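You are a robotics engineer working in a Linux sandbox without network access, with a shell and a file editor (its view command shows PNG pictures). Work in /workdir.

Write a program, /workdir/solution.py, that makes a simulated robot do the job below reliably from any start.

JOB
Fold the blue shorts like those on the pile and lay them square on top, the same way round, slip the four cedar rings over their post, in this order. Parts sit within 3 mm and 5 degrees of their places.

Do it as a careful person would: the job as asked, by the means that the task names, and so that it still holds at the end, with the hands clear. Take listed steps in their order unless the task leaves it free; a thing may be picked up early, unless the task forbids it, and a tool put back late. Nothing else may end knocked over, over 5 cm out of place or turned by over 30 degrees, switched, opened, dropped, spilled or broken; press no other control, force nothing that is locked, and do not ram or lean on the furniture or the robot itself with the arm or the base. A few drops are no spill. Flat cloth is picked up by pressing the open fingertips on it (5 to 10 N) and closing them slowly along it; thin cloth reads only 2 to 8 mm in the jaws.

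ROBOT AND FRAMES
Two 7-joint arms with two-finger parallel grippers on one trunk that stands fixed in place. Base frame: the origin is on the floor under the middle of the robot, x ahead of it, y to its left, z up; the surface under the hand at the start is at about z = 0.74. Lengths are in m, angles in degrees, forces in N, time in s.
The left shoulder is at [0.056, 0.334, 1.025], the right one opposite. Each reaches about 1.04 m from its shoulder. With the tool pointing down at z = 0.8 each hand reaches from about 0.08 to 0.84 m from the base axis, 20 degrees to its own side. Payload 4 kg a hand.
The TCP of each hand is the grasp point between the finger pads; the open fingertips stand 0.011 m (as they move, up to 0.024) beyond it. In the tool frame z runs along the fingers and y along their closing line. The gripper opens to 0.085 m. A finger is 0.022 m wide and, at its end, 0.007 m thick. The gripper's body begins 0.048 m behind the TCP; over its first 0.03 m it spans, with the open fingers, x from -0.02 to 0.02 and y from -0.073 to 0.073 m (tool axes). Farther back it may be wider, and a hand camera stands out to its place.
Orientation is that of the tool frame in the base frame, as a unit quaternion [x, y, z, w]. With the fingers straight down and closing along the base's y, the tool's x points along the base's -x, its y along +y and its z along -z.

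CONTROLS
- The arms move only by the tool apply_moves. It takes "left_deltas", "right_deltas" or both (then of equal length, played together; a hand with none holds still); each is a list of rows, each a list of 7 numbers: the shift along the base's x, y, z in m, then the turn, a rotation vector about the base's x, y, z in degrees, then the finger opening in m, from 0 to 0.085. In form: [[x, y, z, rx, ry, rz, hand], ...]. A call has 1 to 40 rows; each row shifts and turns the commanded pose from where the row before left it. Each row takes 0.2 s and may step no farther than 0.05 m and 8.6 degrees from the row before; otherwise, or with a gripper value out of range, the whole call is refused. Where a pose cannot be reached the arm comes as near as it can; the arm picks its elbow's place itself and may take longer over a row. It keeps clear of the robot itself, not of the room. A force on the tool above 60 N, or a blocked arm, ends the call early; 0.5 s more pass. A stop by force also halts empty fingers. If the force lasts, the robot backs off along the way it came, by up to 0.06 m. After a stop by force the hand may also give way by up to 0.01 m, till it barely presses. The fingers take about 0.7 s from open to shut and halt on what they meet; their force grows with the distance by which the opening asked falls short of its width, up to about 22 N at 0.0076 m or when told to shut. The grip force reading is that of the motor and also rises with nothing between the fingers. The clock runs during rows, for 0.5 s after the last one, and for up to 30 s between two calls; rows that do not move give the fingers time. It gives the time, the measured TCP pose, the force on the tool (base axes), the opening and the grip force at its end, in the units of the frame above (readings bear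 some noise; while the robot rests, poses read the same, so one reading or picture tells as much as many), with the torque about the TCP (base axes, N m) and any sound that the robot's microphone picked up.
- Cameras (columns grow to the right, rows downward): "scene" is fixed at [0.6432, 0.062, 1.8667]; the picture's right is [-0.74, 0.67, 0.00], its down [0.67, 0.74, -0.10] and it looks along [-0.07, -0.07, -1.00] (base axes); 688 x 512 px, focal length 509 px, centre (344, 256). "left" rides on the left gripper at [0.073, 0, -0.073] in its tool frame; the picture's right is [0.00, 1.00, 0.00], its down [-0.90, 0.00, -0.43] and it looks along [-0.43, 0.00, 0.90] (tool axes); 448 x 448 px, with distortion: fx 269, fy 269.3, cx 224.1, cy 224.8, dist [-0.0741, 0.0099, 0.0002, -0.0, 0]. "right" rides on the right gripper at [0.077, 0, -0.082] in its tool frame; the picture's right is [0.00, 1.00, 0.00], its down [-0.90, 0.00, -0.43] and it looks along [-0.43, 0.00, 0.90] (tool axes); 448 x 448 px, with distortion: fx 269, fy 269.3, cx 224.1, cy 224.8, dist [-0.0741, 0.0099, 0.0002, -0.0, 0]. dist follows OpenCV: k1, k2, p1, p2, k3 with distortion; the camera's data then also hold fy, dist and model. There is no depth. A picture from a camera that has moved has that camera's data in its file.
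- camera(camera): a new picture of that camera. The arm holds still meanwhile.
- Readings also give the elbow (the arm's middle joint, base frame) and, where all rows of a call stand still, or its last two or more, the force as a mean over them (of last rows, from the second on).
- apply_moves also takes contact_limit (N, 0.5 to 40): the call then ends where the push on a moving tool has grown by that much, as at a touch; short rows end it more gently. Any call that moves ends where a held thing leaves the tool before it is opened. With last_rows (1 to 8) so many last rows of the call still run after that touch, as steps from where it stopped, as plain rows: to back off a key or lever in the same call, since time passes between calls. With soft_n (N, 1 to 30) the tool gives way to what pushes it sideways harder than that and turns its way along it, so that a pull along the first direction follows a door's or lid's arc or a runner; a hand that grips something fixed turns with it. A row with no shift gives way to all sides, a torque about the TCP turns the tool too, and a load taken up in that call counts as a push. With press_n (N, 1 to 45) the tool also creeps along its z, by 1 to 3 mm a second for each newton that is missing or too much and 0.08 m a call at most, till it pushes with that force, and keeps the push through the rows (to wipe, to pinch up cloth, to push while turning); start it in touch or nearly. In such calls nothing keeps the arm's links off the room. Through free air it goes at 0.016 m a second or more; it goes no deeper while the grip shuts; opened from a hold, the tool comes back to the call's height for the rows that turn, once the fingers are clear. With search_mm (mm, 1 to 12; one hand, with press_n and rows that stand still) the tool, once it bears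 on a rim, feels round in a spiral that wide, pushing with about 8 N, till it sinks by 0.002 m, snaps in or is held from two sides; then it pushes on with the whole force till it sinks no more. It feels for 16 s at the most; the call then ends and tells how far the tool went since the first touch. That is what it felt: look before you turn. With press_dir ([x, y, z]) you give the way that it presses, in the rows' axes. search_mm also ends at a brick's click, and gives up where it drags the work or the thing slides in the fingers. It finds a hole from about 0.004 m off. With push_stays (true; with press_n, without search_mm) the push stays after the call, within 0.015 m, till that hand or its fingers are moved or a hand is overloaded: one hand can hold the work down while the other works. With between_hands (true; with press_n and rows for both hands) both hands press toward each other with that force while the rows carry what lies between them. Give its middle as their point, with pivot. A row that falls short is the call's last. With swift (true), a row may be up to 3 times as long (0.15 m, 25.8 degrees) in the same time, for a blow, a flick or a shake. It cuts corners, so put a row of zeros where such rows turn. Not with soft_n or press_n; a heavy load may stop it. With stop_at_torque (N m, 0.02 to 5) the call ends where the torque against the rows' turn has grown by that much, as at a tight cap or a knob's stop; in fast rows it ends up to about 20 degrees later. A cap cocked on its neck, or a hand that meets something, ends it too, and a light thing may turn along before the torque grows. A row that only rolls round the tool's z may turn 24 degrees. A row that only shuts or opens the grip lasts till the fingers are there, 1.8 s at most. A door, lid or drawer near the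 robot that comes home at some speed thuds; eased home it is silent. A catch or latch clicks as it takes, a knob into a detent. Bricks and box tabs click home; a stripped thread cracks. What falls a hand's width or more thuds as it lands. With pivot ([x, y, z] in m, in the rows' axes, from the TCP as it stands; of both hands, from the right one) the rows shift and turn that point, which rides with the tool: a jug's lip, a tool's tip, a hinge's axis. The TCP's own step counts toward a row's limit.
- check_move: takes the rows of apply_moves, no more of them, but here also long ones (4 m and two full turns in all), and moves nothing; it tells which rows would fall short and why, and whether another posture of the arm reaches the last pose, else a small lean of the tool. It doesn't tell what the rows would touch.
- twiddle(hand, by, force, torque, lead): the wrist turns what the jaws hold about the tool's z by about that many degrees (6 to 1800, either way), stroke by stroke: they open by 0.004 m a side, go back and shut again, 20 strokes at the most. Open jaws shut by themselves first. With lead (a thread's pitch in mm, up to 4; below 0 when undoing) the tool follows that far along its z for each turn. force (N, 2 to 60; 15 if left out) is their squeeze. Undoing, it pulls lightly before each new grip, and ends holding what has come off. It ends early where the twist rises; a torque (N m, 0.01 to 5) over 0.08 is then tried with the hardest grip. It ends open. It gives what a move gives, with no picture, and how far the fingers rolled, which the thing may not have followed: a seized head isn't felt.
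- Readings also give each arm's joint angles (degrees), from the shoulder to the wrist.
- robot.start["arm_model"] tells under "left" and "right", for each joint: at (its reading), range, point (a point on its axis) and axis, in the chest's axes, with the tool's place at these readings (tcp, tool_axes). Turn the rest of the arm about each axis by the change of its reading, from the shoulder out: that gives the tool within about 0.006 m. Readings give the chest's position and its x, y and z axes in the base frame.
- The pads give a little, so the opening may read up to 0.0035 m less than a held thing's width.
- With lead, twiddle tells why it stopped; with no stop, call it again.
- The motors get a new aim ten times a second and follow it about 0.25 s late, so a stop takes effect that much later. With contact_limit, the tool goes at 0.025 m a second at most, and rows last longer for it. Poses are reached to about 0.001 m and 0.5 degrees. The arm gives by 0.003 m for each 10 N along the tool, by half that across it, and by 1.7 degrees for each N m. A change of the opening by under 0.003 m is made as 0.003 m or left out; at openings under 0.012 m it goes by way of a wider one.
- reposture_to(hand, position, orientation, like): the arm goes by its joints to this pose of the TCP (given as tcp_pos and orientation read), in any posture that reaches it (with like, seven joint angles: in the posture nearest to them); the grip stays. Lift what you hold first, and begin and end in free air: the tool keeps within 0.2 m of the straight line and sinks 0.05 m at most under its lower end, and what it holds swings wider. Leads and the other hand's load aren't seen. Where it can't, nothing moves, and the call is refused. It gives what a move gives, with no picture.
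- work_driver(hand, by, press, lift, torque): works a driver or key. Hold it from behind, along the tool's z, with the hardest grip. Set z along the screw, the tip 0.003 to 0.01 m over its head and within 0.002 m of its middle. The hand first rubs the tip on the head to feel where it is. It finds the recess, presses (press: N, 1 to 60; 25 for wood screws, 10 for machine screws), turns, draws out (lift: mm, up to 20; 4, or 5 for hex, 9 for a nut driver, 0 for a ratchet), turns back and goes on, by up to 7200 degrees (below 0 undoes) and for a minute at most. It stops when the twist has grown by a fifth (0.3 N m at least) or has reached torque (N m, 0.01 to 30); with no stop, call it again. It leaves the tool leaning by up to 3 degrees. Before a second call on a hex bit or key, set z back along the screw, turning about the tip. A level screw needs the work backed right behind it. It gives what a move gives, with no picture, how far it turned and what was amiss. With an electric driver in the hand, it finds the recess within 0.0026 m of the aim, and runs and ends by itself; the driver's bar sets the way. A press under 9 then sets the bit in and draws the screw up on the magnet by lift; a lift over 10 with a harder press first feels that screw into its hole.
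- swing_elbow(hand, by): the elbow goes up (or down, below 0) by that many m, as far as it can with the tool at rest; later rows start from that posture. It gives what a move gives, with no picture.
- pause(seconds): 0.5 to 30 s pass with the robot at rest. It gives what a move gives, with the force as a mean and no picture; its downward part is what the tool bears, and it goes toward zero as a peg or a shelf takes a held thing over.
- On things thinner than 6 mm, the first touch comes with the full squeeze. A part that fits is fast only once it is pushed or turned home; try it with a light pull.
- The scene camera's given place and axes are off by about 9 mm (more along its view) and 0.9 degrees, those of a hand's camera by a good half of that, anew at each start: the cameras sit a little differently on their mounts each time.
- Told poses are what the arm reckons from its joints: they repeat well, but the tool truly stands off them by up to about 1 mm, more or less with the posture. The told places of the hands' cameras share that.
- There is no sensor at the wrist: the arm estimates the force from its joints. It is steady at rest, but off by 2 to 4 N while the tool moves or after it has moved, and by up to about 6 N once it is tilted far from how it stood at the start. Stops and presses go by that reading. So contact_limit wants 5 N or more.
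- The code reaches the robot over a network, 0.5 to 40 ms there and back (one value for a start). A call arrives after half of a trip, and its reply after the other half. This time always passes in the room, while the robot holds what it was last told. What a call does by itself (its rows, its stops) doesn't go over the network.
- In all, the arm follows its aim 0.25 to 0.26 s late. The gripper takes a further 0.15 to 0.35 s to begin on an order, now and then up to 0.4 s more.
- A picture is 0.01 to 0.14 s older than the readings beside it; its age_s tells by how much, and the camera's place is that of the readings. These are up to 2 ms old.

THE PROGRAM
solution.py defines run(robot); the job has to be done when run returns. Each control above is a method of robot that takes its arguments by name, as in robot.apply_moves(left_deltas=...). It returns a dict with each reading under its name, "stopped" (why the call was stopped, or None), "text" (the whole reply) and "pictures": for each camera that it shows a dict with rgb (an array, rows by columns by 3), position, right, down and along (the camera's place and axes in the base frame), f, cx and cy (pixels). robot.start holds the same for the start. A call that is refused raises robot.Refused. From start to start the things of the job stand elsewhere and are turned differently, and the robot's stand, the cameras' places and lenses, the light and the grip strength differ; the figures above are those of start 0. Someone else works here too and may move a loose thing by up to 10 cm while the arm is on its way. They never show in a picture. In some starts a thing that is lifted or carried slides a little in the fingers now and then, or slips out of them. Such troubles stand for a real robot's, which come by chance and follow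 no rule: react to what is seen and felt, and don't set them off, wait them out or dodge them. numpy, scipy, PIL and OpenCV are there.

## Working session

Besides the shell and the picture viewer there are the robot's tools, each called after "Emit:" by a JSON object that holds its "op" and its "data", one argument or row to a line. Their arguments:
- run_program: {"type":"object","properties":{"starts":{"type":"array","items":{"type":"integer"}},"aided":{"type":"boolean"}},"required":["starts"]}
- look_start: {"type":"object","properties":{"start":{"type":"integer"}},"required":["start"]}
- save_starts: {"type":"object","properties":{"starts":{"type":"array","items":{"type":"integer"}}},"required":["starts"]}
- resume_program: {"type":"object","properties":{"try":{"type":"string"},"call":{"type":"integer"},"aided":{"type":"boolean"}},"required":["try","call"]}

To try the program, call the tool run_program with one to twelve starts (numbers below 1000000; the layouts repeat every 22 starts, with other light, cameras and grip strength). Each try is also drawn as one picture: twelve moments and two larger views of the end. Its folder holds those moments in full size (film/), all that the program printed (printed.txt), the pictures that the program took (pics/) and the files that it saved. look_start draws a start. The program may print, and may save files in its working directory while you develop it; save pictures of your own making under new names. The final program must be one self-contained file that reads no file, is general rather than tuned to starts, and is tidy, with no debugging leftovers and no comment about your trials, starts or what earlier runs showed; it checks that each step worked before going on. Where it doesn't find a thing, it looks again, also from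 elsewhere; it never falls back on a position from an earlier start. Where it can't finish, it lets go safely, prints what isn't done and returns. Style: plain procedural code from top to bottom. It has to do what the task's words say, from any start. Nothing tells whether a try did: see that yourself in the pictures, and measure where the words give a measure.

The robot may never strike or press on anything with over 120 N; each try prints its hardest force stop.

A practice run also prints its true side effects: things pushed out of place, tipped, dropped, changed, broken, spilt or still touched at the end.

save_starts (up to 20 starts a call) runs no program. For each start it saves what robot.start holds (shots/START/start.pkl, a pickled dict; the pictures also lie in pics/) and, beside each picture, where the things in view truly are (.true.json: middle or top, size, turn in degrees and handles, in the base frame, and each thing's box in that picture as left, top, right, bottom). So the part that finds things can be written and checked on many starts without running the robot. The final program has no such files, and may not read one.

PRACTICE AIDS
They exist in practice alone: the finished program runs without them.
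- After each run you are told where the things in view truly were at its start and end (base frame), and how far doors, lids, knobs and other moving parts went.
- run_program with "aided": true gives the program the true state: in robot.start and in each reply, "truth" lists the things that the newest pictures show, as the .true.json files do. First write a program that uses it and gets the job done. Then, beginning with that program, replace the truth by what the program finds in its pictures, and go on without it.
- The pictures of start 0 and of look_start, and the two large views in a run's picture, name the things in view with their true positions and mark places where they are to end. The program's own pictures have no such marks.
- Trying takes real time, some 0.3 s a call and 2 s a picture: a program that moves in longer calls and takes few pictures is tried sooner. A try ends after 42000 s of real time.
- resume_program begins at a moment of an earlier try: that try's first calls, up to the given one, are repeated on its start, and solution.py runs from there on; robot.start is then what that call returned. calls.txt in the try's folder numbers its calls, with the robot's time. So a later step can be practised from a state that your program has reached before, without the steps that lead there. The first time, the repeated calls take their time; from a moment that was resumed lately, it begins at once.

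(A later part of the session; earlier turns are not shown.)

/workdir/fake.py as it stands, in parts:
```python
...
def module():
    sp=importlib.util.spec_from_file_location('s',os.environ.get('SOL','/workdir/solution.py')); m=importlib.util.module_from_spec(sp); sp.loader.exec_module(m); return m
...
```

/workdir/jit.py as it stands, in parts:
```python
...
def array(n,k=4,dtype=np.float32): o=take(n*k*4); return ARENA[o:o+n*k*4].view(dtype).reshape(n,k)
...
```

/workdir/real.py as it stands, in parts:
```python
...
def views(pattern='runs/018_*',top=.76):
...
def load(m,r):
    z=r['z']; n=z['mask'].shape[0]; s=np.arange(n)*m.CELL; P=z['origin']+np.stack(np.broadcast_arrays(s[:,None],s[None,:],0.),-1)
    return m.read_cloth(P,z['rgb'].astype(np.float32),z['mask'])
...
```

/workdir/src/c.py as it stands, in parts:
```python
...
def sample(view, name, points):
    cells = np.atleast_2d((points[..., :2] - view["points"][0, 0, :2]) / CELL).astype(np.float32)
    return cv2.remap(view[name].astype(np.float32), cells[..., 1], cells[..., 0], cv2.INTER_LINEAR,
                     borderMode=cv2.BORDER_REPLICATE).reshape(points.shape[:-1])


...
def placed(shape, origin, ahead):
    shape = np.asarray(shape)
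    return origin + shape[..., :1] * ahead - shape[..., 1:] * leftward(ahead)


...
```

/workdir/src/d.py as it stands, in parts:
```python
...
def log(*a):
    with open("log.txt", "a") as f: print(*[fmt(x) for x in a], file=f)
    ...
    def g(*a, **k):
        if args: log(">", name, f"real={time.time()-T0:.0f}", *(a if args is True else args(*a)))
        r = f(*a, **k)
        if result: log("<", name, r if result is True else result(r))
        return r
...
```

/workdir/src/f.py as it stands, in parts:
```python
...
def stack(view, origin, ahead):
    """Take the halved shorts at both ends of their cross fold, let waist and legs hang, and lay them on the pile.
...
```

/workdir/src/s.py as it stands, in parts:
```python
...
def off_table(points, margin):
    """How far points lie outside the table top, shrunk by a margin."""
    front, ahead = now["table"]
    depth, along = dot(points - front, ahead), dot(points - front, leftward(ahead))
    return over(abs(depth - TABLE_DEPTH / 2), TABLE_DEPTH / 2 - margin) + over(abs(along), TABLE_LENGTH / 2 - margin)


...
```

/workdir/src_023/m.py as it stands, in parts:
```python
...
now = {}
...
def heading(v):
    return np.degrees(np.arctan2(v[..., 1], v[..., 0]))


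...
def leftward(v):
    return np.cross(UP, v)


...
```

Emit:
{"op": "run_program", "data": {
  "starts": [2,29,57,80,25,10,86,22,5,56,83,43],
  "aided": true
}}

```text
start 2: the program ran to its end; ended at 815 s after 349 calls; force stops 0; side effects: garden shorts pile tipped; garden shorts pile tipped; garden shorts pile on the floor; garden shorts pile on the floor; garden shorts pile was pushed out of place; garden shorts pile was pushed out of place; picture: runs/024_start2/film.png
truly, at the start (base frame, m): blue shorts middle [0.514, 0.619, 0.766], its own corners (two of the hem, then the upper outer ends) [[0.484, 0.694, 0.741], [0.607, 0.568, 0.741], [0.503, 0.623, 0.761], [0.519, 0.651, 0.768]], the middle of its top edge [0.497, 0.699, 0.764], 21% lying open; ring post middle [0.364, 0.749, 0.782], turned -136.0 degrees; cedar ring middle [0.288, 0.811, 0.747], turned -44.0 degrees; cedar ring middle [0.238, 0.725, 0.747], turned 93.0 degrees; cedar ring middle [0.647, 0.221, 0.747], turned 126.0 degrees; cedar ring middle [0.818, 0.164, 0.747], turned 125.0 degrees
truly, at the end (base frame, m): blue shorts middle [0.57, 0.518, 0.742], its own corners (two of the hem, then the upper outer ends) [[0.271, 0.523, 0.675], [0.616, 0.831, 0.75], [0.857, 0.455, 0.754], [0.581, 0.244, 0.762]], the middle of its top edge [0.721, 0.361, 0.743], 78% lying open; ring post middle [0.364, 0.75, 0.782], turned -142.0 degrees; cedar ring middle [0.364, 0.749, 0.808], turned -171.0 degrees
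Not done: the shorts do not lie folded on the pile.

start 29: the program ran to its end; ended at 858 s after 382 calls; force stops 0; side effects: none; picture: runs/024_start29/film.png
truly, at the start (base frame, m): blue shorts middle [0.505, 0.635, 0.766], its own corners (two of the hem, then the upper outer ends) [[0.471, 0.709, 0.741], [0.601, 0.589, 0.741], [0.494, 0.64, 0.761], [0.508, 0.668, 0.768]], the middle of its top edge [0.483, 0.715, 0.764], 21% lying open; ring post middle [0.126, 0.746, 0.782], turned -104.0 degrees; cedar ring middle [0.249, 0.66, 0.747], turned -2.0 degrees; cedar ring middle [0.274, 0.776, 0.747], turned -45.0 degrees; cedar ring middle [0.54, 0.373, 0.747], turned -67.0 degrees; cedar ring middle [0.585, 0.211, 0.747], turned -70.0 degrees
truly, at the end (base frame, m): blue shorts middle [0.448, 0.517, 0.746], its own corners (two of the hem, then the upper outer ends) [[0.497, 0.808, 0.75], [0.76, 0.476, 0.746], [0.429, 0.268, 0.688], [0.275, 0.49, 0.741]], the middle of its top edge [0.31, 0.375, 0.755], 63% lying open; ring post middle [0.126, 0.748, 0.782], turned -104.0 degrees; cedar ring middle [0.125, 0.748, 0.778], turned 18.0 degrees; cedar ring middle [0.126, 0.748, 0.763], turned -23.0 degrees; cedar ring middle [0.126, 0.749, 0.793], turned 5.0 degrees; cedar ring middle [0.126, 0.749, 0.808], turned 29.0 degrees
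Not done: the shorts do not lie folded on the pile.

start 57: the program ran to its end; ended at 902 s after 401 calls; force stops 0; side effects: garden shorts pile was pushed out of place; picture: runs/024_start57/film.png
truly, at the start (base frame, m): blue shorts middle [0.564, 0.532, 0.766], its own corners (two of the hem, then the upper outer ends) [[0.516, 0.597, 0.741], [0.667, 0.506, 0.741], [0.552, 0.534, 0.761], [0.561, 0.564, 0.768]], the middle of its top edge [0.527, 0.606, 0.764], 21% lying open; ring post middle [0.263, 0.916, 0.782], turned -98.0 degrees; cedar ring middle [0.299, 0.79, 0.747], turned -150.0 degrees; cedar ring middle [0.287, 0.652, 0.747], turned 84.0 degrees; cedar ring middle [0.638, 0.212, 0.747], turned 120.0 degrees; cedar ring middle [0.832, 0.059, 0.747], turned -141.0 degrees
truly, at the end (base frame, m): blue shorts middle [0.56, 0.559, 0.747], its own corners (two of the hem, then the upper outer ends) [[0.638, 0.879, 0.746], [0.767, 0.557, 0.743], [0.47, 0.341, 0.742], [0.29, 0.592, 0.766]], the middle of its top edge [0.368, 0.458, 0.743], 77% lying open; ring post middle [0.263, 0.918, 0.782], turned -98.0 degrees; cedar ring middle [0.262, 0.918, 0.793], turned -141.0 degrees; cedar ring middle [0.262, 0.918, 0.778], turned 103.0 degrees; cedar ring middle [0.262, 0.918, 0.808], turned -155.0 degrees; cedar ring middle [0.262, 0.918, 0.763], turned -53.0 degrees
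Not done: the shorts do not lie folded on the pile.
Not done: the pile is not back in its place.

start 80: the program ran to its end; ended at 834 s after 350 calls; force stops 1, the hardest at 81 N; side effects: none; picture: runs/024_start80/film.png
truly, at the start (base frame, m): blue shorts middle [0.595, 0.501, 0.766], its own corners (two of the hem, then the upper outer ends) [[0.565, 0.575, 0.741], [0.689, 0.45, 0.741], [0.584, 0.505, 0.761], [0.6, 0.533, 0.768]], the middle of its top edge [0.577, 0.581, 0.764], 21% lying open; ring post middle [0.405, 0.7, 0.782], turned -164.0 degrees; cedar ring middle [0.295, 0.58, 0.747], turned 172.0 degrees; cedar ring middle [0.349, 0.821, 0.747], turned -31.0 degrees; cedar ring middle [0.756, 0.406, 0.747], turned 129.0 degrees; cedar ring middle [0.565, 0.268, 0.747], turned 0.0 degrees
truly, at the end (base frame, m): blue shorts middle [0.639, 0.41, 0.747], its own corners (two of the hem, then the upper outer ends) [[0.669, 0.69, 0.768], [0.306, 0.408, 0.682], [0.613, 0.214, 0.748], [0.841, 0.464, 0.757]], the middle of its top edge [0.735, 0.338, 0.75], 65% lying open; ring post middle [0.405, 0.699, 0.782], turned -163.0 degrees; cedar ring middle [0.404, 0.698, 0.808], turned 174.0 degrees; cedar ring middle [0.405, 0.699, 0.778], turned 56.0 degrees
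Not done: the shorts do not lie folded on the pile.

start 25: the program ran to its end; ended at 869 s after 383 calls; force stops 0; side effects: none; picture: runs/024_start25/film.png
truly, at the start (base frame, m): blue shorts middle [0.6, -0.447, 0.766], its own corners (two of the hem, then the upper outer ends) [[0.673, -0.414, 0.741], [0.553, -0.542, 0.741], [0.604, -0.436, 0.761], [0.632, -0.451, 0.768]], the middle of its top edge [0.679, -0.426, 0.764], 21% lying open; ring post middle [0.862, -0.115, 0.782], turned 4.0 degrees; cedar ring middle [0.729, -0.23, 0.747], turned -39.0 degrees; cedar ring middle [0.73, -0.105, 0.747], turned 137.0 degrees; cedar ring middle [0.451, -0.578, 0.747], turned -150.0 degrees; cedar ring middle [0.176, -0.706, 0.747], turned 61.0 degrees
truly, at the end (base frame, m): blue shorts middle [0.628, -0.428, 0.754], its own corners (two of the hem, then the upper outer ends) [[0.746, -0.614, 0.747], [0.775, -0.632, 0.754], [0.51, -0.272, 0.762], [0.491, -0.283, 0.757]], the middle of its top edge [0.52, -0.226, 0.754], 34% lying open; ring post middle [0.862, -0.116, 0.782], turned 4.0 degrees; cedar ring middle [0.862, -0.116, 0.778], turned -31.0 degrees; cedar ring middle [0.863, -0.116, 0.763], turned 135.0 degrees; cedar ring middle [0.863, -0.117, 0.793], turned -103.0 degrees; cedar ring middle [0.863, -0.116, 0.808], turned 150.0 degrees; folded shorts middle [0.323, -0.861, 0.764], turned -137.0 degrees; folded shorts middle [0.314, -0.851, 0.748], turned -138.0 degrees
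Not done: the shorts do not lie folded on the pile.

start 10: the program ran to its end; ended at 895 s after 386 calls; force stops 0; side effects: none; picture: runs/024_start10/film.png
truly, at the start (base frame, m): blue shorts middle [0.517, -0.508, 0.766], its own corners (two of the hem, then the upper outer ends) [[0.57, -0.448, 0.741], [0.513, -0.614, 0.741], [0.516, -0.496, 0.761], [0.548, -0.498, 0.768]], the middle of its top edge [0.581, -0.457, 0.764], 21% lying open; ring post middle [0.764, -0.334, 0.782], turned 92.0 degrees; cedar ring middle [0.615, -0.188, 0.747], turned -102.0 degrees; cedar ring middle [0.724, -0.197, 0.747], turned 117.0 degrees; cedar ring middle [0.342, -0.513, 0.747], turned -31.0 degrees; cedar ring middle [0.092, -0.848, 0.747], turned -116.0 degrees
truly, at the end (base frame, m): blue shorts middle [0.742, -0.382, 0.748], its own corners (two of the hem, then the upper outer ends) [[0.495, -0.273, 0.741], [0.753, -0.583, 0.742], [0.982, -0.326, 0.749], [0.746, -0.138, 0.75]], the middle of its top edge [0.877, -0.221, 0.741], 70% lying open; ring post middle [0.767, -0.333, 0.786], turned 170.0 degrees; cedar ring middle [0.767, -0.334, 0.797], turned -116.0 degrees; cedar ring middle [0.767, -0.334, 0.767], turned 106.0 degrees; cedar ring middle [0.768, -0.334, 0.812], turned 1.0 degrees; cedar ring middle [0.767, -0.334, 0.782], turned -29.0 degrees
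Not done: the shorts do not lie folded on the pile.

start 86: the program ran to its end; ended at 765 s after 359 calls; force stops 0; side effects: none; picture: runs/024_start86/film.png
truly, at the start (base frame, m): blue shorts middle [0.595, -0.546, 0.766], its own corners (two of the hem, then the upper outer ends) [[0.67, -0.514, 0.741], [0.546, -0.64, 0.741], [0.6, -0.535, 0.761], [0.627, -0.55, 0.768]], the middle of its top edge [0.675, -0.527, 0.764], 21% lying open; ring post middle [0.927, -0.315, 0.782], turned -23.0 degrees; cedar ring middle [0.708, -0.173, 0.747], turned -179.0 degrees; cedar ring middle [0.768, -0.435, 0.747], turned -169.0 degrees; cedar ring middle [0.32, -0.523, 0.747], turned 12.0 degrees; cedar ring middle [0.145, -0.681, 0.747], turned 107.0 degrees
truly, at the end (base frame, m): blue shorts middle [0.404, -0.796, 0.783], its own corners (two of the hem, then the upper outer ends) [[0.38, -0.938, 0.786], [0.314, -0.956, 0.773], [0.445, -0.953, 0.795], [0.483, -0.916, 0.775]], the middle of its top edge [0.573, -0.844, 0.788], 31% lying open; ring post middle [0.928, -0.314, 0.782], turned -23.0 degrees; cedar ring middle [0.928, -0.314, 0.793], turned 166.0 degrees; cedar ring middle [0.928, -0.314, 0.778], turned -162.0 degrees; cedar ring middle [0.928, -0.314, 0.763], turned 46.0 degrees; cedar ring middle [0.927, -0.314, 0.808], turned -174.0 degrees; folded shorts middle [0.408, -0.81, 0.764], turned -135.0 degrees; folded shorts middle [0.396, -0.803, 0.748], turned -136.0 degrees

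start 22: the program ran to its end; ended at 803 s after 349 calls; force stops 0; side effects: none; picture: runs/024_start22/film.png
truly, at the start (base frame, m): blue shorts middle [0.654, -0.004, 0.766], its own corners (two of the hem, then the upper outer ends) [[0.682, 0.072, 0.741], [0.689, -0.104, 0.741], [0.649, 0.007, 0.761], [0.679, 0.017, 0.768]], the middle of its top edge [0.695, 0.068, 0.764], 21% lying open; ring post middle [0.663, 0.256, 0.782], turned 16.0 degrees; cedar ring middle [0.472, 0.262, 0.747], turned 90.0 degrees; cedar ring middle [0.787, 0.353, 0.747], turned 44.0 degrees; cedar ring middle [0.578, -0.149, 0.747], turned -119.0 degrees; cedar ring middle [0.522, -0.428, 0.747], turned 6.0 degrees
truly, at the end (base frame, m): blue shorts middle [0.678, 0.029, 0.749], its own corners (two of the hem, then the upper outer ends) [[0.597, 0.203, 0.741], [0.993, 0.092, 0.748], [0.74, -0.222, 0.751], [0.442, -0.116, 0.752]], the middle of its top edge [0.581, -0.158, 0.742], 71% lying open; ring post middle [0.663, 0.255, 0.786], turned 16.0 degrees; cedar ring middle [0.663, 0.256, 0.782], turned 93.0 degrees; cedar ring middle [0.663, 0.255, 0.767], turned 40.0 degrees; cedar ring middle [0.664, 0.255, 0.812], turned -91.0 degrees; cedar ring middle [0.664, 0.255, 0.797], turned 54.0 degrees
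Not done: the shorts do not lie folded on the pile.

start 5: the program ran to its end; ended at 752 s after 335 calls; force stops 0; side effects: none; picture: runs/024_start5/film.png
truly, at the start (base frame, m): blue shorts middle [0.677, 0.055, 0.766], its own corners (two of the hem, then the upper outer ends) [[0.681, 0.136, 0.741], [0.74, -0.03, 0.741], [0.669, 0.064, 0.761], [0.695, 0.082, 0.768]], the middle of its top edge [0.695, 0.135, 0.764], 21% lying open; ring post middle [0.538, 0.497, 0.782], turned 131.0 degrees; cedar ring middle [0.809, 0.419, 0.747], turned 111.0 degrees; cedar ring middle [0.673, 0.409, 0.747], turned 98.0 degrees; cedar ring middle [0.525, -0.426, 0.747], turned 10.0 degrees; cedar ring middle [0.558, -0.198, 0.747], turned 30.0 degrees
truly, at the end (base frame, m): blue shorts middle [0.766, -0.351, 0.785], its own corners (two of the hem, then the upper outer ends) [[0.885, -0.42, 0.81], [0.857, -0.462, 0.781], [0.93, -0.359, 0.805], [0.918, -0.357, 0.788]], the middle of its top edge [0.869, -0.218, 0.78], 29% lying open; ring post middle [0.538, 0.499, 0.782], turned 130.0 degrees; cedar ring middle [0.538, 0.499, 0.778], turned 124.0 degrees; cedar ring middle [0.538, 0.498, 0.763], turned 112.0 degrees; cedar ring middle [0.539, 0.499, 0.808], turned 104.0 degrees; cedar ring middle [0.539, 0.5, 0.793], turned 68.0 degrees

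start 56: the program ran to its end; ended at 1107 s after 590 calls; force stops 0; side effects: none; picture: runs/024_start56/film.png
truly, at the start (base frame, m): blue shorts middle [0.685, -0.014, 0.766], its own corners (two of the hem, then the upper outer ends) [[0.722, 0.058, 0.741], [0.707, -0.118, 0.741], [0.682, -0.003, 0.761], [0.713, 0.003, 0.768]], the middle of its top edge [0.735, 0.051, 0.764], 21% lying open; ring post middle [0.725, 0.314, 0.782], turned 163.0 degrees; cedar ring middle [0.562, 0.135, 0.747], turned -126.0 degrees; cedar ring middle [0.513, 0.339, 0.747], turned -83.0 degrees; cedar ring middle [0.524, -0.181, 0.747], turned 107.0 degrees; cedar ring middle [0.512, -0.401, 0.747], turned 39.0 degrees
truly, at the end (base frame, m): blue shorts middle [0.642, 0.072, 0.747], its own corners (two of the hem, then the upper outer ends) [[0.507, -0.242, 0.742], [0.939, -0.049, 0.753], [0.706, 0.349, 0.742], [0.439, 0.209, 0.744]], the middle of its top edge [0.555, 0.281, 0.744], 78% lying open; ring post middle [0.736, 0.312, 0.786], turned 166.0 degrees; cedar ring middle [0.734, 0.312, 0.767], turned -107.0 degrees; cedar ring middle [0.738, 0.313, 0.797], turned -77.0 degrees; cedar ring middle [0.736, 0.312, 0.782], turned 163.0 degrees; cedar ring middle [0.738, 0.312, 0.812], turned 103.0 degrees
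Not done: the shorts do not lie folded on the pile.

start 83: the program ran to its end; ended at 769 s after 332 calls; force stops 0; side effects: none; picture: runs/024_start83/film.png
truly, at the start (base frame, m): blue shorts middle [0.719, -0.075, 0.766], its own corners (two of the hem, then the upper outer ends) [[0.773, -0.015, 0.741], [0.715, -0.181, 0.741], [0.719, -0.063, 0.761], [0.75, -0.065, 0.768]], the middle of its top edge [0.784, -0.024, 0.764], 21% lying open; ring post middle [0.605, 0.384, 0.782], turned 100.0 degrees; cedar ring middle [0.584, 0.074, 0.747], turned 121.0 degrees; cedar ring middle [0.743, 0.15, 0.747], turned 152.0 degrees; cedar ring middle [0.43, -0.171, 0.747], turned -14.0 degrees; cedar ring middle [0.563, -0.553, 0.747], turned 87.0 degrees
truly, at the end (base frame, m): blue shorts middle [0.782, 0.127, 0.748], its own corners (two of the hem, then the upper outer ends) [[0.821, -0.208, 0.754], [0.567, 0.068, 0.744], [0.806, 0.399, 0.755], [1.014, 0.22, 0.77]], the middle of its top edge [0.936, 0.283, 0.747], 70% lying open; ring post middle [0.607, 0.384, 0.782], turned 101.0 degrees; cedar ring middle [0.607, 0.385, 0.778], turned 153.0 degrees; cedar ring middle [0.607, 0.385, 0.763], turned 168.0 degrees; cedar ring middle [0.607, 0.385, 0.793], turned 47.0 degrees; cedar ring middle [0.608, 0.384, 0.808], turned 160.0 degrees
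Not done: the shorts do not lie folded on the pile.

start 43: the program ran to its end; ended at 754 s after 325 calls; force stops 0; side effects: none; picture: runs/024_start43/film.png
truly, at the start (base frame, m): blue shorts middle [0.672, 0.078, 0.766], its own corners (two of the hem, then the upper outer ends) [[0.707, 0.151, 0.741], [0.698, -0.025, 0.741], [0.669, 0.089, 0.761], [0.699, 0.096, 0.768]], the middle of its top edge [0.719, 0.146, 0.764], 21% lying open; ring post middle [0.575, 0.329, 0.782], turned -21.0 degrees; cedar ring middle [0.711, 0.325, 0.747], turned 113.0 degrees; cedar ring middle [0.677, 0.44, 0.747], turned -46.0 degrees; cedar ring middle [0.463, -0.235, 0.747], turned 173.0 degrees; cedar ring middle [0.464, -0.33, 0.747], turned 139.0 degrees
truly, at the end (base frame, m): blue shorts middle [0.753, 0.183, 0.748], its own corners (two of the hem, then the upper outer ends) [[0.558, 0.403, 0.748], [0.462, 0.033, 0.75], [0.913, -0.041, 0.746], [1.005, 0.303, 0.749]], the middle of its top edge [0.966, 0.13, 0.745], 71% lying open; ring post middle [0.578, 0.332, 0.783], turned 76.0 degrees; cedar ring middle [0.577, 0.331, 0.779], turned 112.0 degrees; cedar ring middle [0.578, 0.332, 0.764], turned -57.0 degrees; cedar ring middle [0.577, 0.332, 0.794], turned -137.0 degrees; cedar ring middle [0.578, 0.331, 0.809], turned -166.0 degrees
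Not done: the shorts do not lie folded on the pile.
```

```bash
cd /workdir && cat ops.py | head -30; python3 ops.py 024 | cut -c1-900
```

```text
# one line per run: the operations and their outcome
import sys,glob,re
for d in sorted(glob.glob(f'/workdir/runs/{sys.argv[1]}_*'),key=lambda d:int(d.split('start')[-1])):
    out=[]
    try: L=open(d+'/log.txt').read().split('\n')
    except Exception: continue
    for l in L:
        g=re.match(r'> (open_out|spread|halve|fold_across|stack|take_up|fetch|slide) real=(\d+)',l)
        if g: out.append(f"{g[1][:5]}@{int(g[2])//60}")
        g=re.match(r'VIEW (\d+) pic \d+ (\S+)',l)
        if g: out.append(f"[{g[1]}]")
        g=re.match(r'< tauten ([\d.]+)',l)
        if g: out.append('w'+g[1][1:4])
        if l.startswith('< grip False'): out.append('MISS')
        if l.startswith('< lay False'): out.append('SLIP')
        if 'Traceback' in l: out.append('EXC')
        if 'TRAVEL!' in l: out.append('T!')
        if 'MOVE!' in l and out and 'contact' not in l: out.append('!')
    print(d.split('start')[-1],*out)
2 [1] [2] ! ! ! ! [3] ! ! [4] [5] open_@13 ! w.42 [6] open_@25 ! w.42 [7] sprea@37 fetch@37 [8] sprea@45 fetch@45 [9] open_@53 ! w.45 [10] open_@64 ! w.35 [11] sprea@77 ! w.29 [12] open_@90 ! w.41 [13] open_@98 w.46 [14] sprea@106 ! w.29 [15] [16] [17] [18]
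5 [1] [2] [3] open_@12 ! w.31 [4] open_@26 w.47 [5] open_@37 w.47 [6] sprea@54 w.32 [7] open_@63 ! w.44 [8] sprea@75 w.32 [9] halve@86 slide@86 slide@87 ! w.40 [10] [11] stack@96 [12] ! [13] ! ! [14]
10 [1] [2] ! [3] open_@13 ! w.40 ! ! [4] ! ! [5] [6] sprea@29 ! w.30 [7] sprea@48 ! w.30 [8] sprea@59 ! w.31 [9] open_@73 ! w.44 [10] open_@85 ! w.38 [11] open_@94 ! w.38 [12] open_@101 w.47 [13] open_@109 w.47 [14] [15] [16] [17] [18] [19] [20] [21] !
22 T! [1] [2] ! [3] [4] open_@14 ! w.43 [5] open_@26 ! w.42 [6] sprea@35 w.32 [7] halve@54 slide@54 slide@55 ! w.42 [8] [9] stack@70 [10] take_@79 ! [11] open_@91 ! w.41 [12] open_@99 w.47 [13] sprea@106 ! w.29 [14] [15] [16] !
25 [1] [2] [3] open_@13 ! w.41 ! [4] ! [5] ! [6] [7] ! [8] [9] sprea@29 ! w.27 [10] sprea@47 ! w.27 [11] sprea@58 ! w.28 [12] halve@70 slide@70 slide@71 MISS [13] open_@77 w.47 [14] sprea@89 ! w.30 [15] halve@96 slide@96 slide@97 ! w.4 [16] open_@104 ! w.36 [17] [18] [19] [20] [21]
29 [1] [2] ! ! [3] ! ! [4] [5] [6] [7] [8] open_@15 ! w.31 [9] open_@26 ! w.41 [10] sprea@42 MISS [11] open_@50 w.46 [12] open_@60 ! w.39 [13] open_@73 ! w.33 [14] sprea@81 ! w.31 [15] sprea@93 w.32 [16] open_@100 ! w.38 [17] open_@108 ! w.41 [18] [19] [20] [21] [22] [23] [24]
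43 T! [1] [2] ! ! ! [3] open_@13 ! w.45 [4] sprea@24 w.32 [5] halve@34 slide@34 slide@37 ! w.44 [6] open_@54 w.47 [7] open_@67 ! w.45 [8] sprea@79 ! w.28 [9] sprea@90 ! w.28 [10] halve@97 slide@97 slide@98 ! w.38 SLIP [11] open_@104 w.47 [12] !
56 [1] [2] ! ! [3] [4] open_@13 ! w.23 [5] open_@25 ! w.46 [6] sprea@33 fetch@33 [7] sprea@44 ! w.25 [8] open_@59 ! w.43 [9] open_@72 ! w.44 SLIP [10] open_@80 ! w.39 [11] open_@93 ! w.43 [12] open_@100 w.47 [13] sprea@107 ! w.28 [14] [15] [16] [17] [18] [19] ! ! ! ! ! ! ! ! ! ! ! ! ! ! ! ! ! ! ! ! ! ! ! ! ! ! ! ! ! ! ! ! !
57 [1] [2] ! ! [3] ! ! [4] ! ! [5] ! ! [6] [7] [8] [9] open_@19 ! w.22 [10] open_@31 ! w.28 [11] sprea@50 fetch@50 [12] open_@54 ! w.44 [13] sprea@68 fetch@68 [14] sprea@71 fetch@71 [15] open_@74 ! w.42 [16] sprea@85 ! w.28 [17] open_@96 ! w.39 [18] open_@103 ! w.43 [19] open_@109 ! w.42 [20] [21] [22]
80 [1] [2] ! [3] ! [4] ! [5] [6] open_@15 ! w.29 [7] open_@27 w.47 [8] sprea@46 MISS [9] sprea@50 ! MISS [10] open_@54 w.47 [11] sprea@63 ! w.28 [12] open_@74 ! w.42 [13] open_@85 ! w.38 [14] sprea@93 w.32 [15] open_@100 ! w.40 [16] sprea@107 w.32 [17] [18] [19]
83 [1] [2] ! ! [3] [4] open_@14 ! ! w.24 [5] open_@24 w.33 SLIP [6] open_@32 ! w.26 [7] take_@56 ! [8] open_@67 w.46 [9] open_@78 ! w.44 [10] sprea@90 ! w.30 [11] sprea@97 ! w.26 [12] open_@103 ! w.43 [13] [14] [15]
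86 [1] [2] [3] open_@13 w.46 ! ! [4] ! [5] ! ! [6] ! ! [7] [8] ! [9] [10] sprea@29 w.32 [11] halve@45 slide@45 slide@47 w.43 [12] [13] stack@61 [14] ! [15] ! ! [16] [17] [18] [19] [20] [21]
```

```bash
cd /workdir && export OMP_NUM_THREADS=1 && cat seq.py; python3 seq.py 024 160 10 2:5:15 29:8:18 57:9:20 80:6:17 25:9:17 10:4:14
```

```text
# views of each run in order, with true corners (hem green, waist red) and the next grips (orange)
import sys,real,re,cv2,numpy as np
from fake import module
m=module(); S=int(sys.argv[2]); N=int(sys.argv[3]); rows=[]
for st in sys.argv[4:]:
    st,*rng=st.split(':'); V=real.views(f'runs/{sys.argv[1]}_start{st}',.79); L=open(V[0]['d']+'/log.txt').read(); ims=[]
    for r in V:
        if r['k']<3 or rng and not int(rng[0])<=r['k']<=int(rng[1]): continue
        v=real.load(m,r); s=v['shade']; hp=s-cv2.GaussianBlur(s,(0,0),4); g=np.clip(150+hp*350+(s-np.median(s[v['mask']>0]))*100,0,255); g[v['mask']==0]=235
        im=cv2.cvtColor(g.astype(np.uint8),cv2.COLOR_GRAY2BGR); px=lambda p:tuple(int(round(x)) for x in ((np.array(p[:2])-v['points'][0,0,:2])/m.CELL)[::-1])
        for k,p in enumerate(r['truth'].get('own_corners') or []): cv2.circle(im,px(p),5,(0,160,0) if k<2 else (0,0,255),2)
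        T=L[L.index(f"VIEW {r['k']} "):].split('\nVIEW')[0]; op=re.findall(r'> (open_out|spread|halve|fold_across|stack|take_up|fetch)',T); pre=T.split('< grip')[0].split('\n')[-2] if '< grip' in T else ''
        P=[np.array(eval(p)) for p in re.findall(r'[lr]:(\[.*?\])',pre)]
        for p in P: cv2.drawMarker(im,px(p),(0,140,255),cv2.MARKER_TILTED_CROSS,14,3)
        im=cv2.resize(real.crop(im,v['mask'],165),(S,S),interpolation=cv2.INTER_AREA); cv2.putText(im,f"{r['name']} {op[-1][:5] if op else ''} {'MISS' if 'grip False' in T else ''}{'SLIP' if 'lay False' in T else ''}",(2,11),0,.38,(0,0,200),1,cv2.LINE_AA); ims.append(im)
    rows+=ims
rows+=[rows[0]*0]*(-len(rows)%N); cv2.imwrite('v/a.png',np.vstack([np.hstack(rows[k:k+N]) for k in range(0,len(rows),N)]))
```

View /workdir/v/a.png

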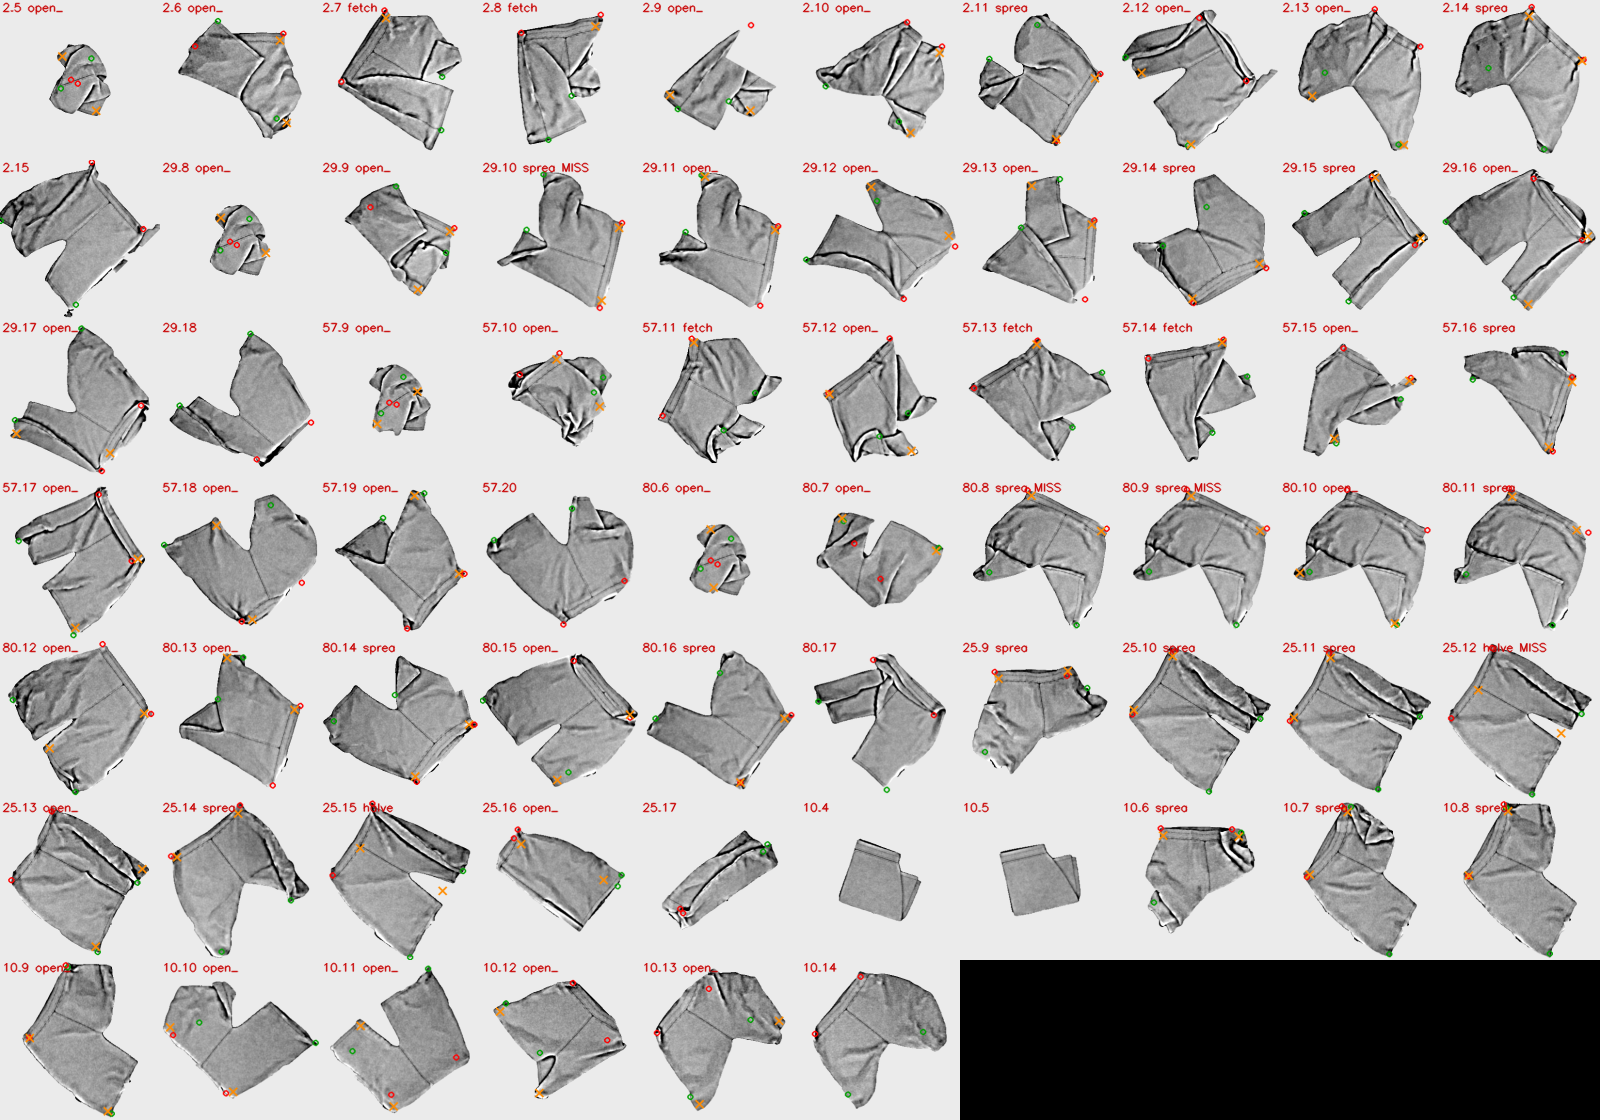

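```bash
cd /workdir && export OMP_NUM_THREADS=1 && python3 seq.py 024 160 10 5:3:10 22:4:14 43:3:12 56:4:14 83:4:13 86:10:12
```

```text
(no output)
```

View /workdir/v/a.png

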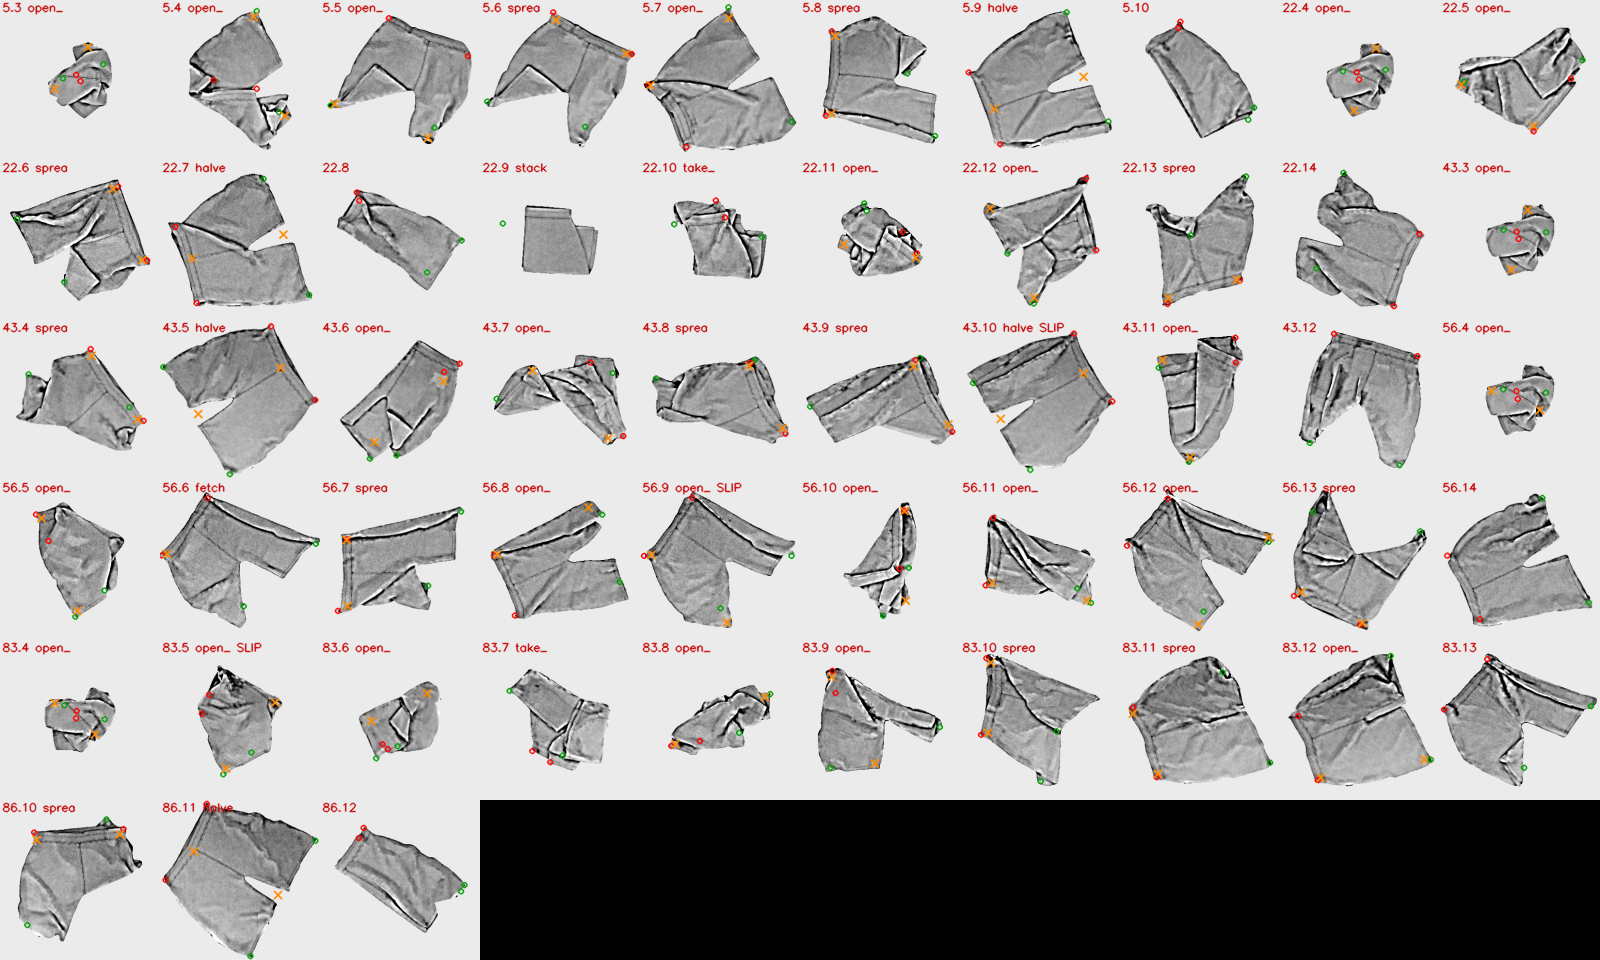

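```bash
cd /workdir && export OMP_NUM_THREADS=1 && cat > sp.py <<'E'
# every spread: state before and after, in the frame of the lay (forward = up)
import sys,real,re,cv2,glob,numpy as np
from fake import module
m=module(); S=int(sys.argv[1]); N=int(sys.argv[2]); ims=[]
def shade(v):
    s=v['shade']; hp=s-cv2.GaussianBlur(s,(0,0),4); v['g']=np.clip(150+hp*350+(s-np.median(s[v['mask']>0]))*100,0,255); v['g'][v['mask']==0]=235
for d in sorted(sum((glob.glob(f'runs/{x}_*') for x in sys.argv[3:]),[])):
    L=open(d+'/log.txt').read(); V={r['k']:r for r in real.views(d,.79)}; parts=re.split(r'\nVIEW ',L)[1:]
    for i,T in enumerate(parts[:-1]):
        k=int(T.split()[0]); g=re.search(r'> lay real=\d+ (\w+) (\[.*?\]\]) ([\d.]+)',T)
        if '> spread' not in T or not g or k+1 not in V: continue
        c,p,f=eval(g[2]); p,f=np.array(p),np.array(f); r=V[k+1]; v=real.load(m,r); shade(v)
        u,w=np.meshgrid(np.linspace(.09,-.55,S),np.linspace(-.36,.36,S*9//8),indexing='ij'); P=m.placed(np.stack([u,w],-1),p,f); im=cv2.cvtColor(m.sample(v,'g',P).astype(np.uint8),cv2.COLOR_GRAY2BGR)
        import pickle; m.now.update(pickle.load(open(d+'/world.pkl','rb'))); im[m.off_table(P,0)>0,0]=120
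        px=lambda q:(int((-(q-p)@m.leftward(f)+.36)/.64*S),int((.09-(q-p)@f)/.64*S))
        for j,q in enumerate(r['truth'].get('own_corners') or []): cv2.circle(im,px(np.array(q)),3,(0,160,0) if j<2 else (0,0,255),1)
        n=parts[i+1]; op=re.findall(r'> (open_out|spread|halve)',n); leans=re.findall(r'lean(\d+)',T.split('> lay')[1].split('\n')[1]); W=re.search(r"'whole': (\w)\w+, 'seam': (.)",n)
        cv2.putText(im,f"{d[6:8]}/{r['name']} {op[0][:2] if op else ''} a{v['area']*1000:.0f} w{g[3][2:5]}",(2,10),0,.36,(0,0,200),1,cv2.LINE_AA)
        cv2.putText(im,f"{g[1][0]} h{m.heading(f):.0f} L{'/'.join(leans)} {W[1]+W[2] if W else '--'}{'x' if 'find_legs None' in n else ''}",(2,S-3),0,.36,(200,0,0),1,cv2.LINE_AA); ims.append(im)
ims+=[ims[0]*0]*(-len(ims)%N); cv2.imwrite('v/a.png',np.vstack([np.hstack(ims[k:k+N]) for k in range(0,len(ims),N)]))
E
python3 sp.py 200 7 024
```

```text
(no output)
```

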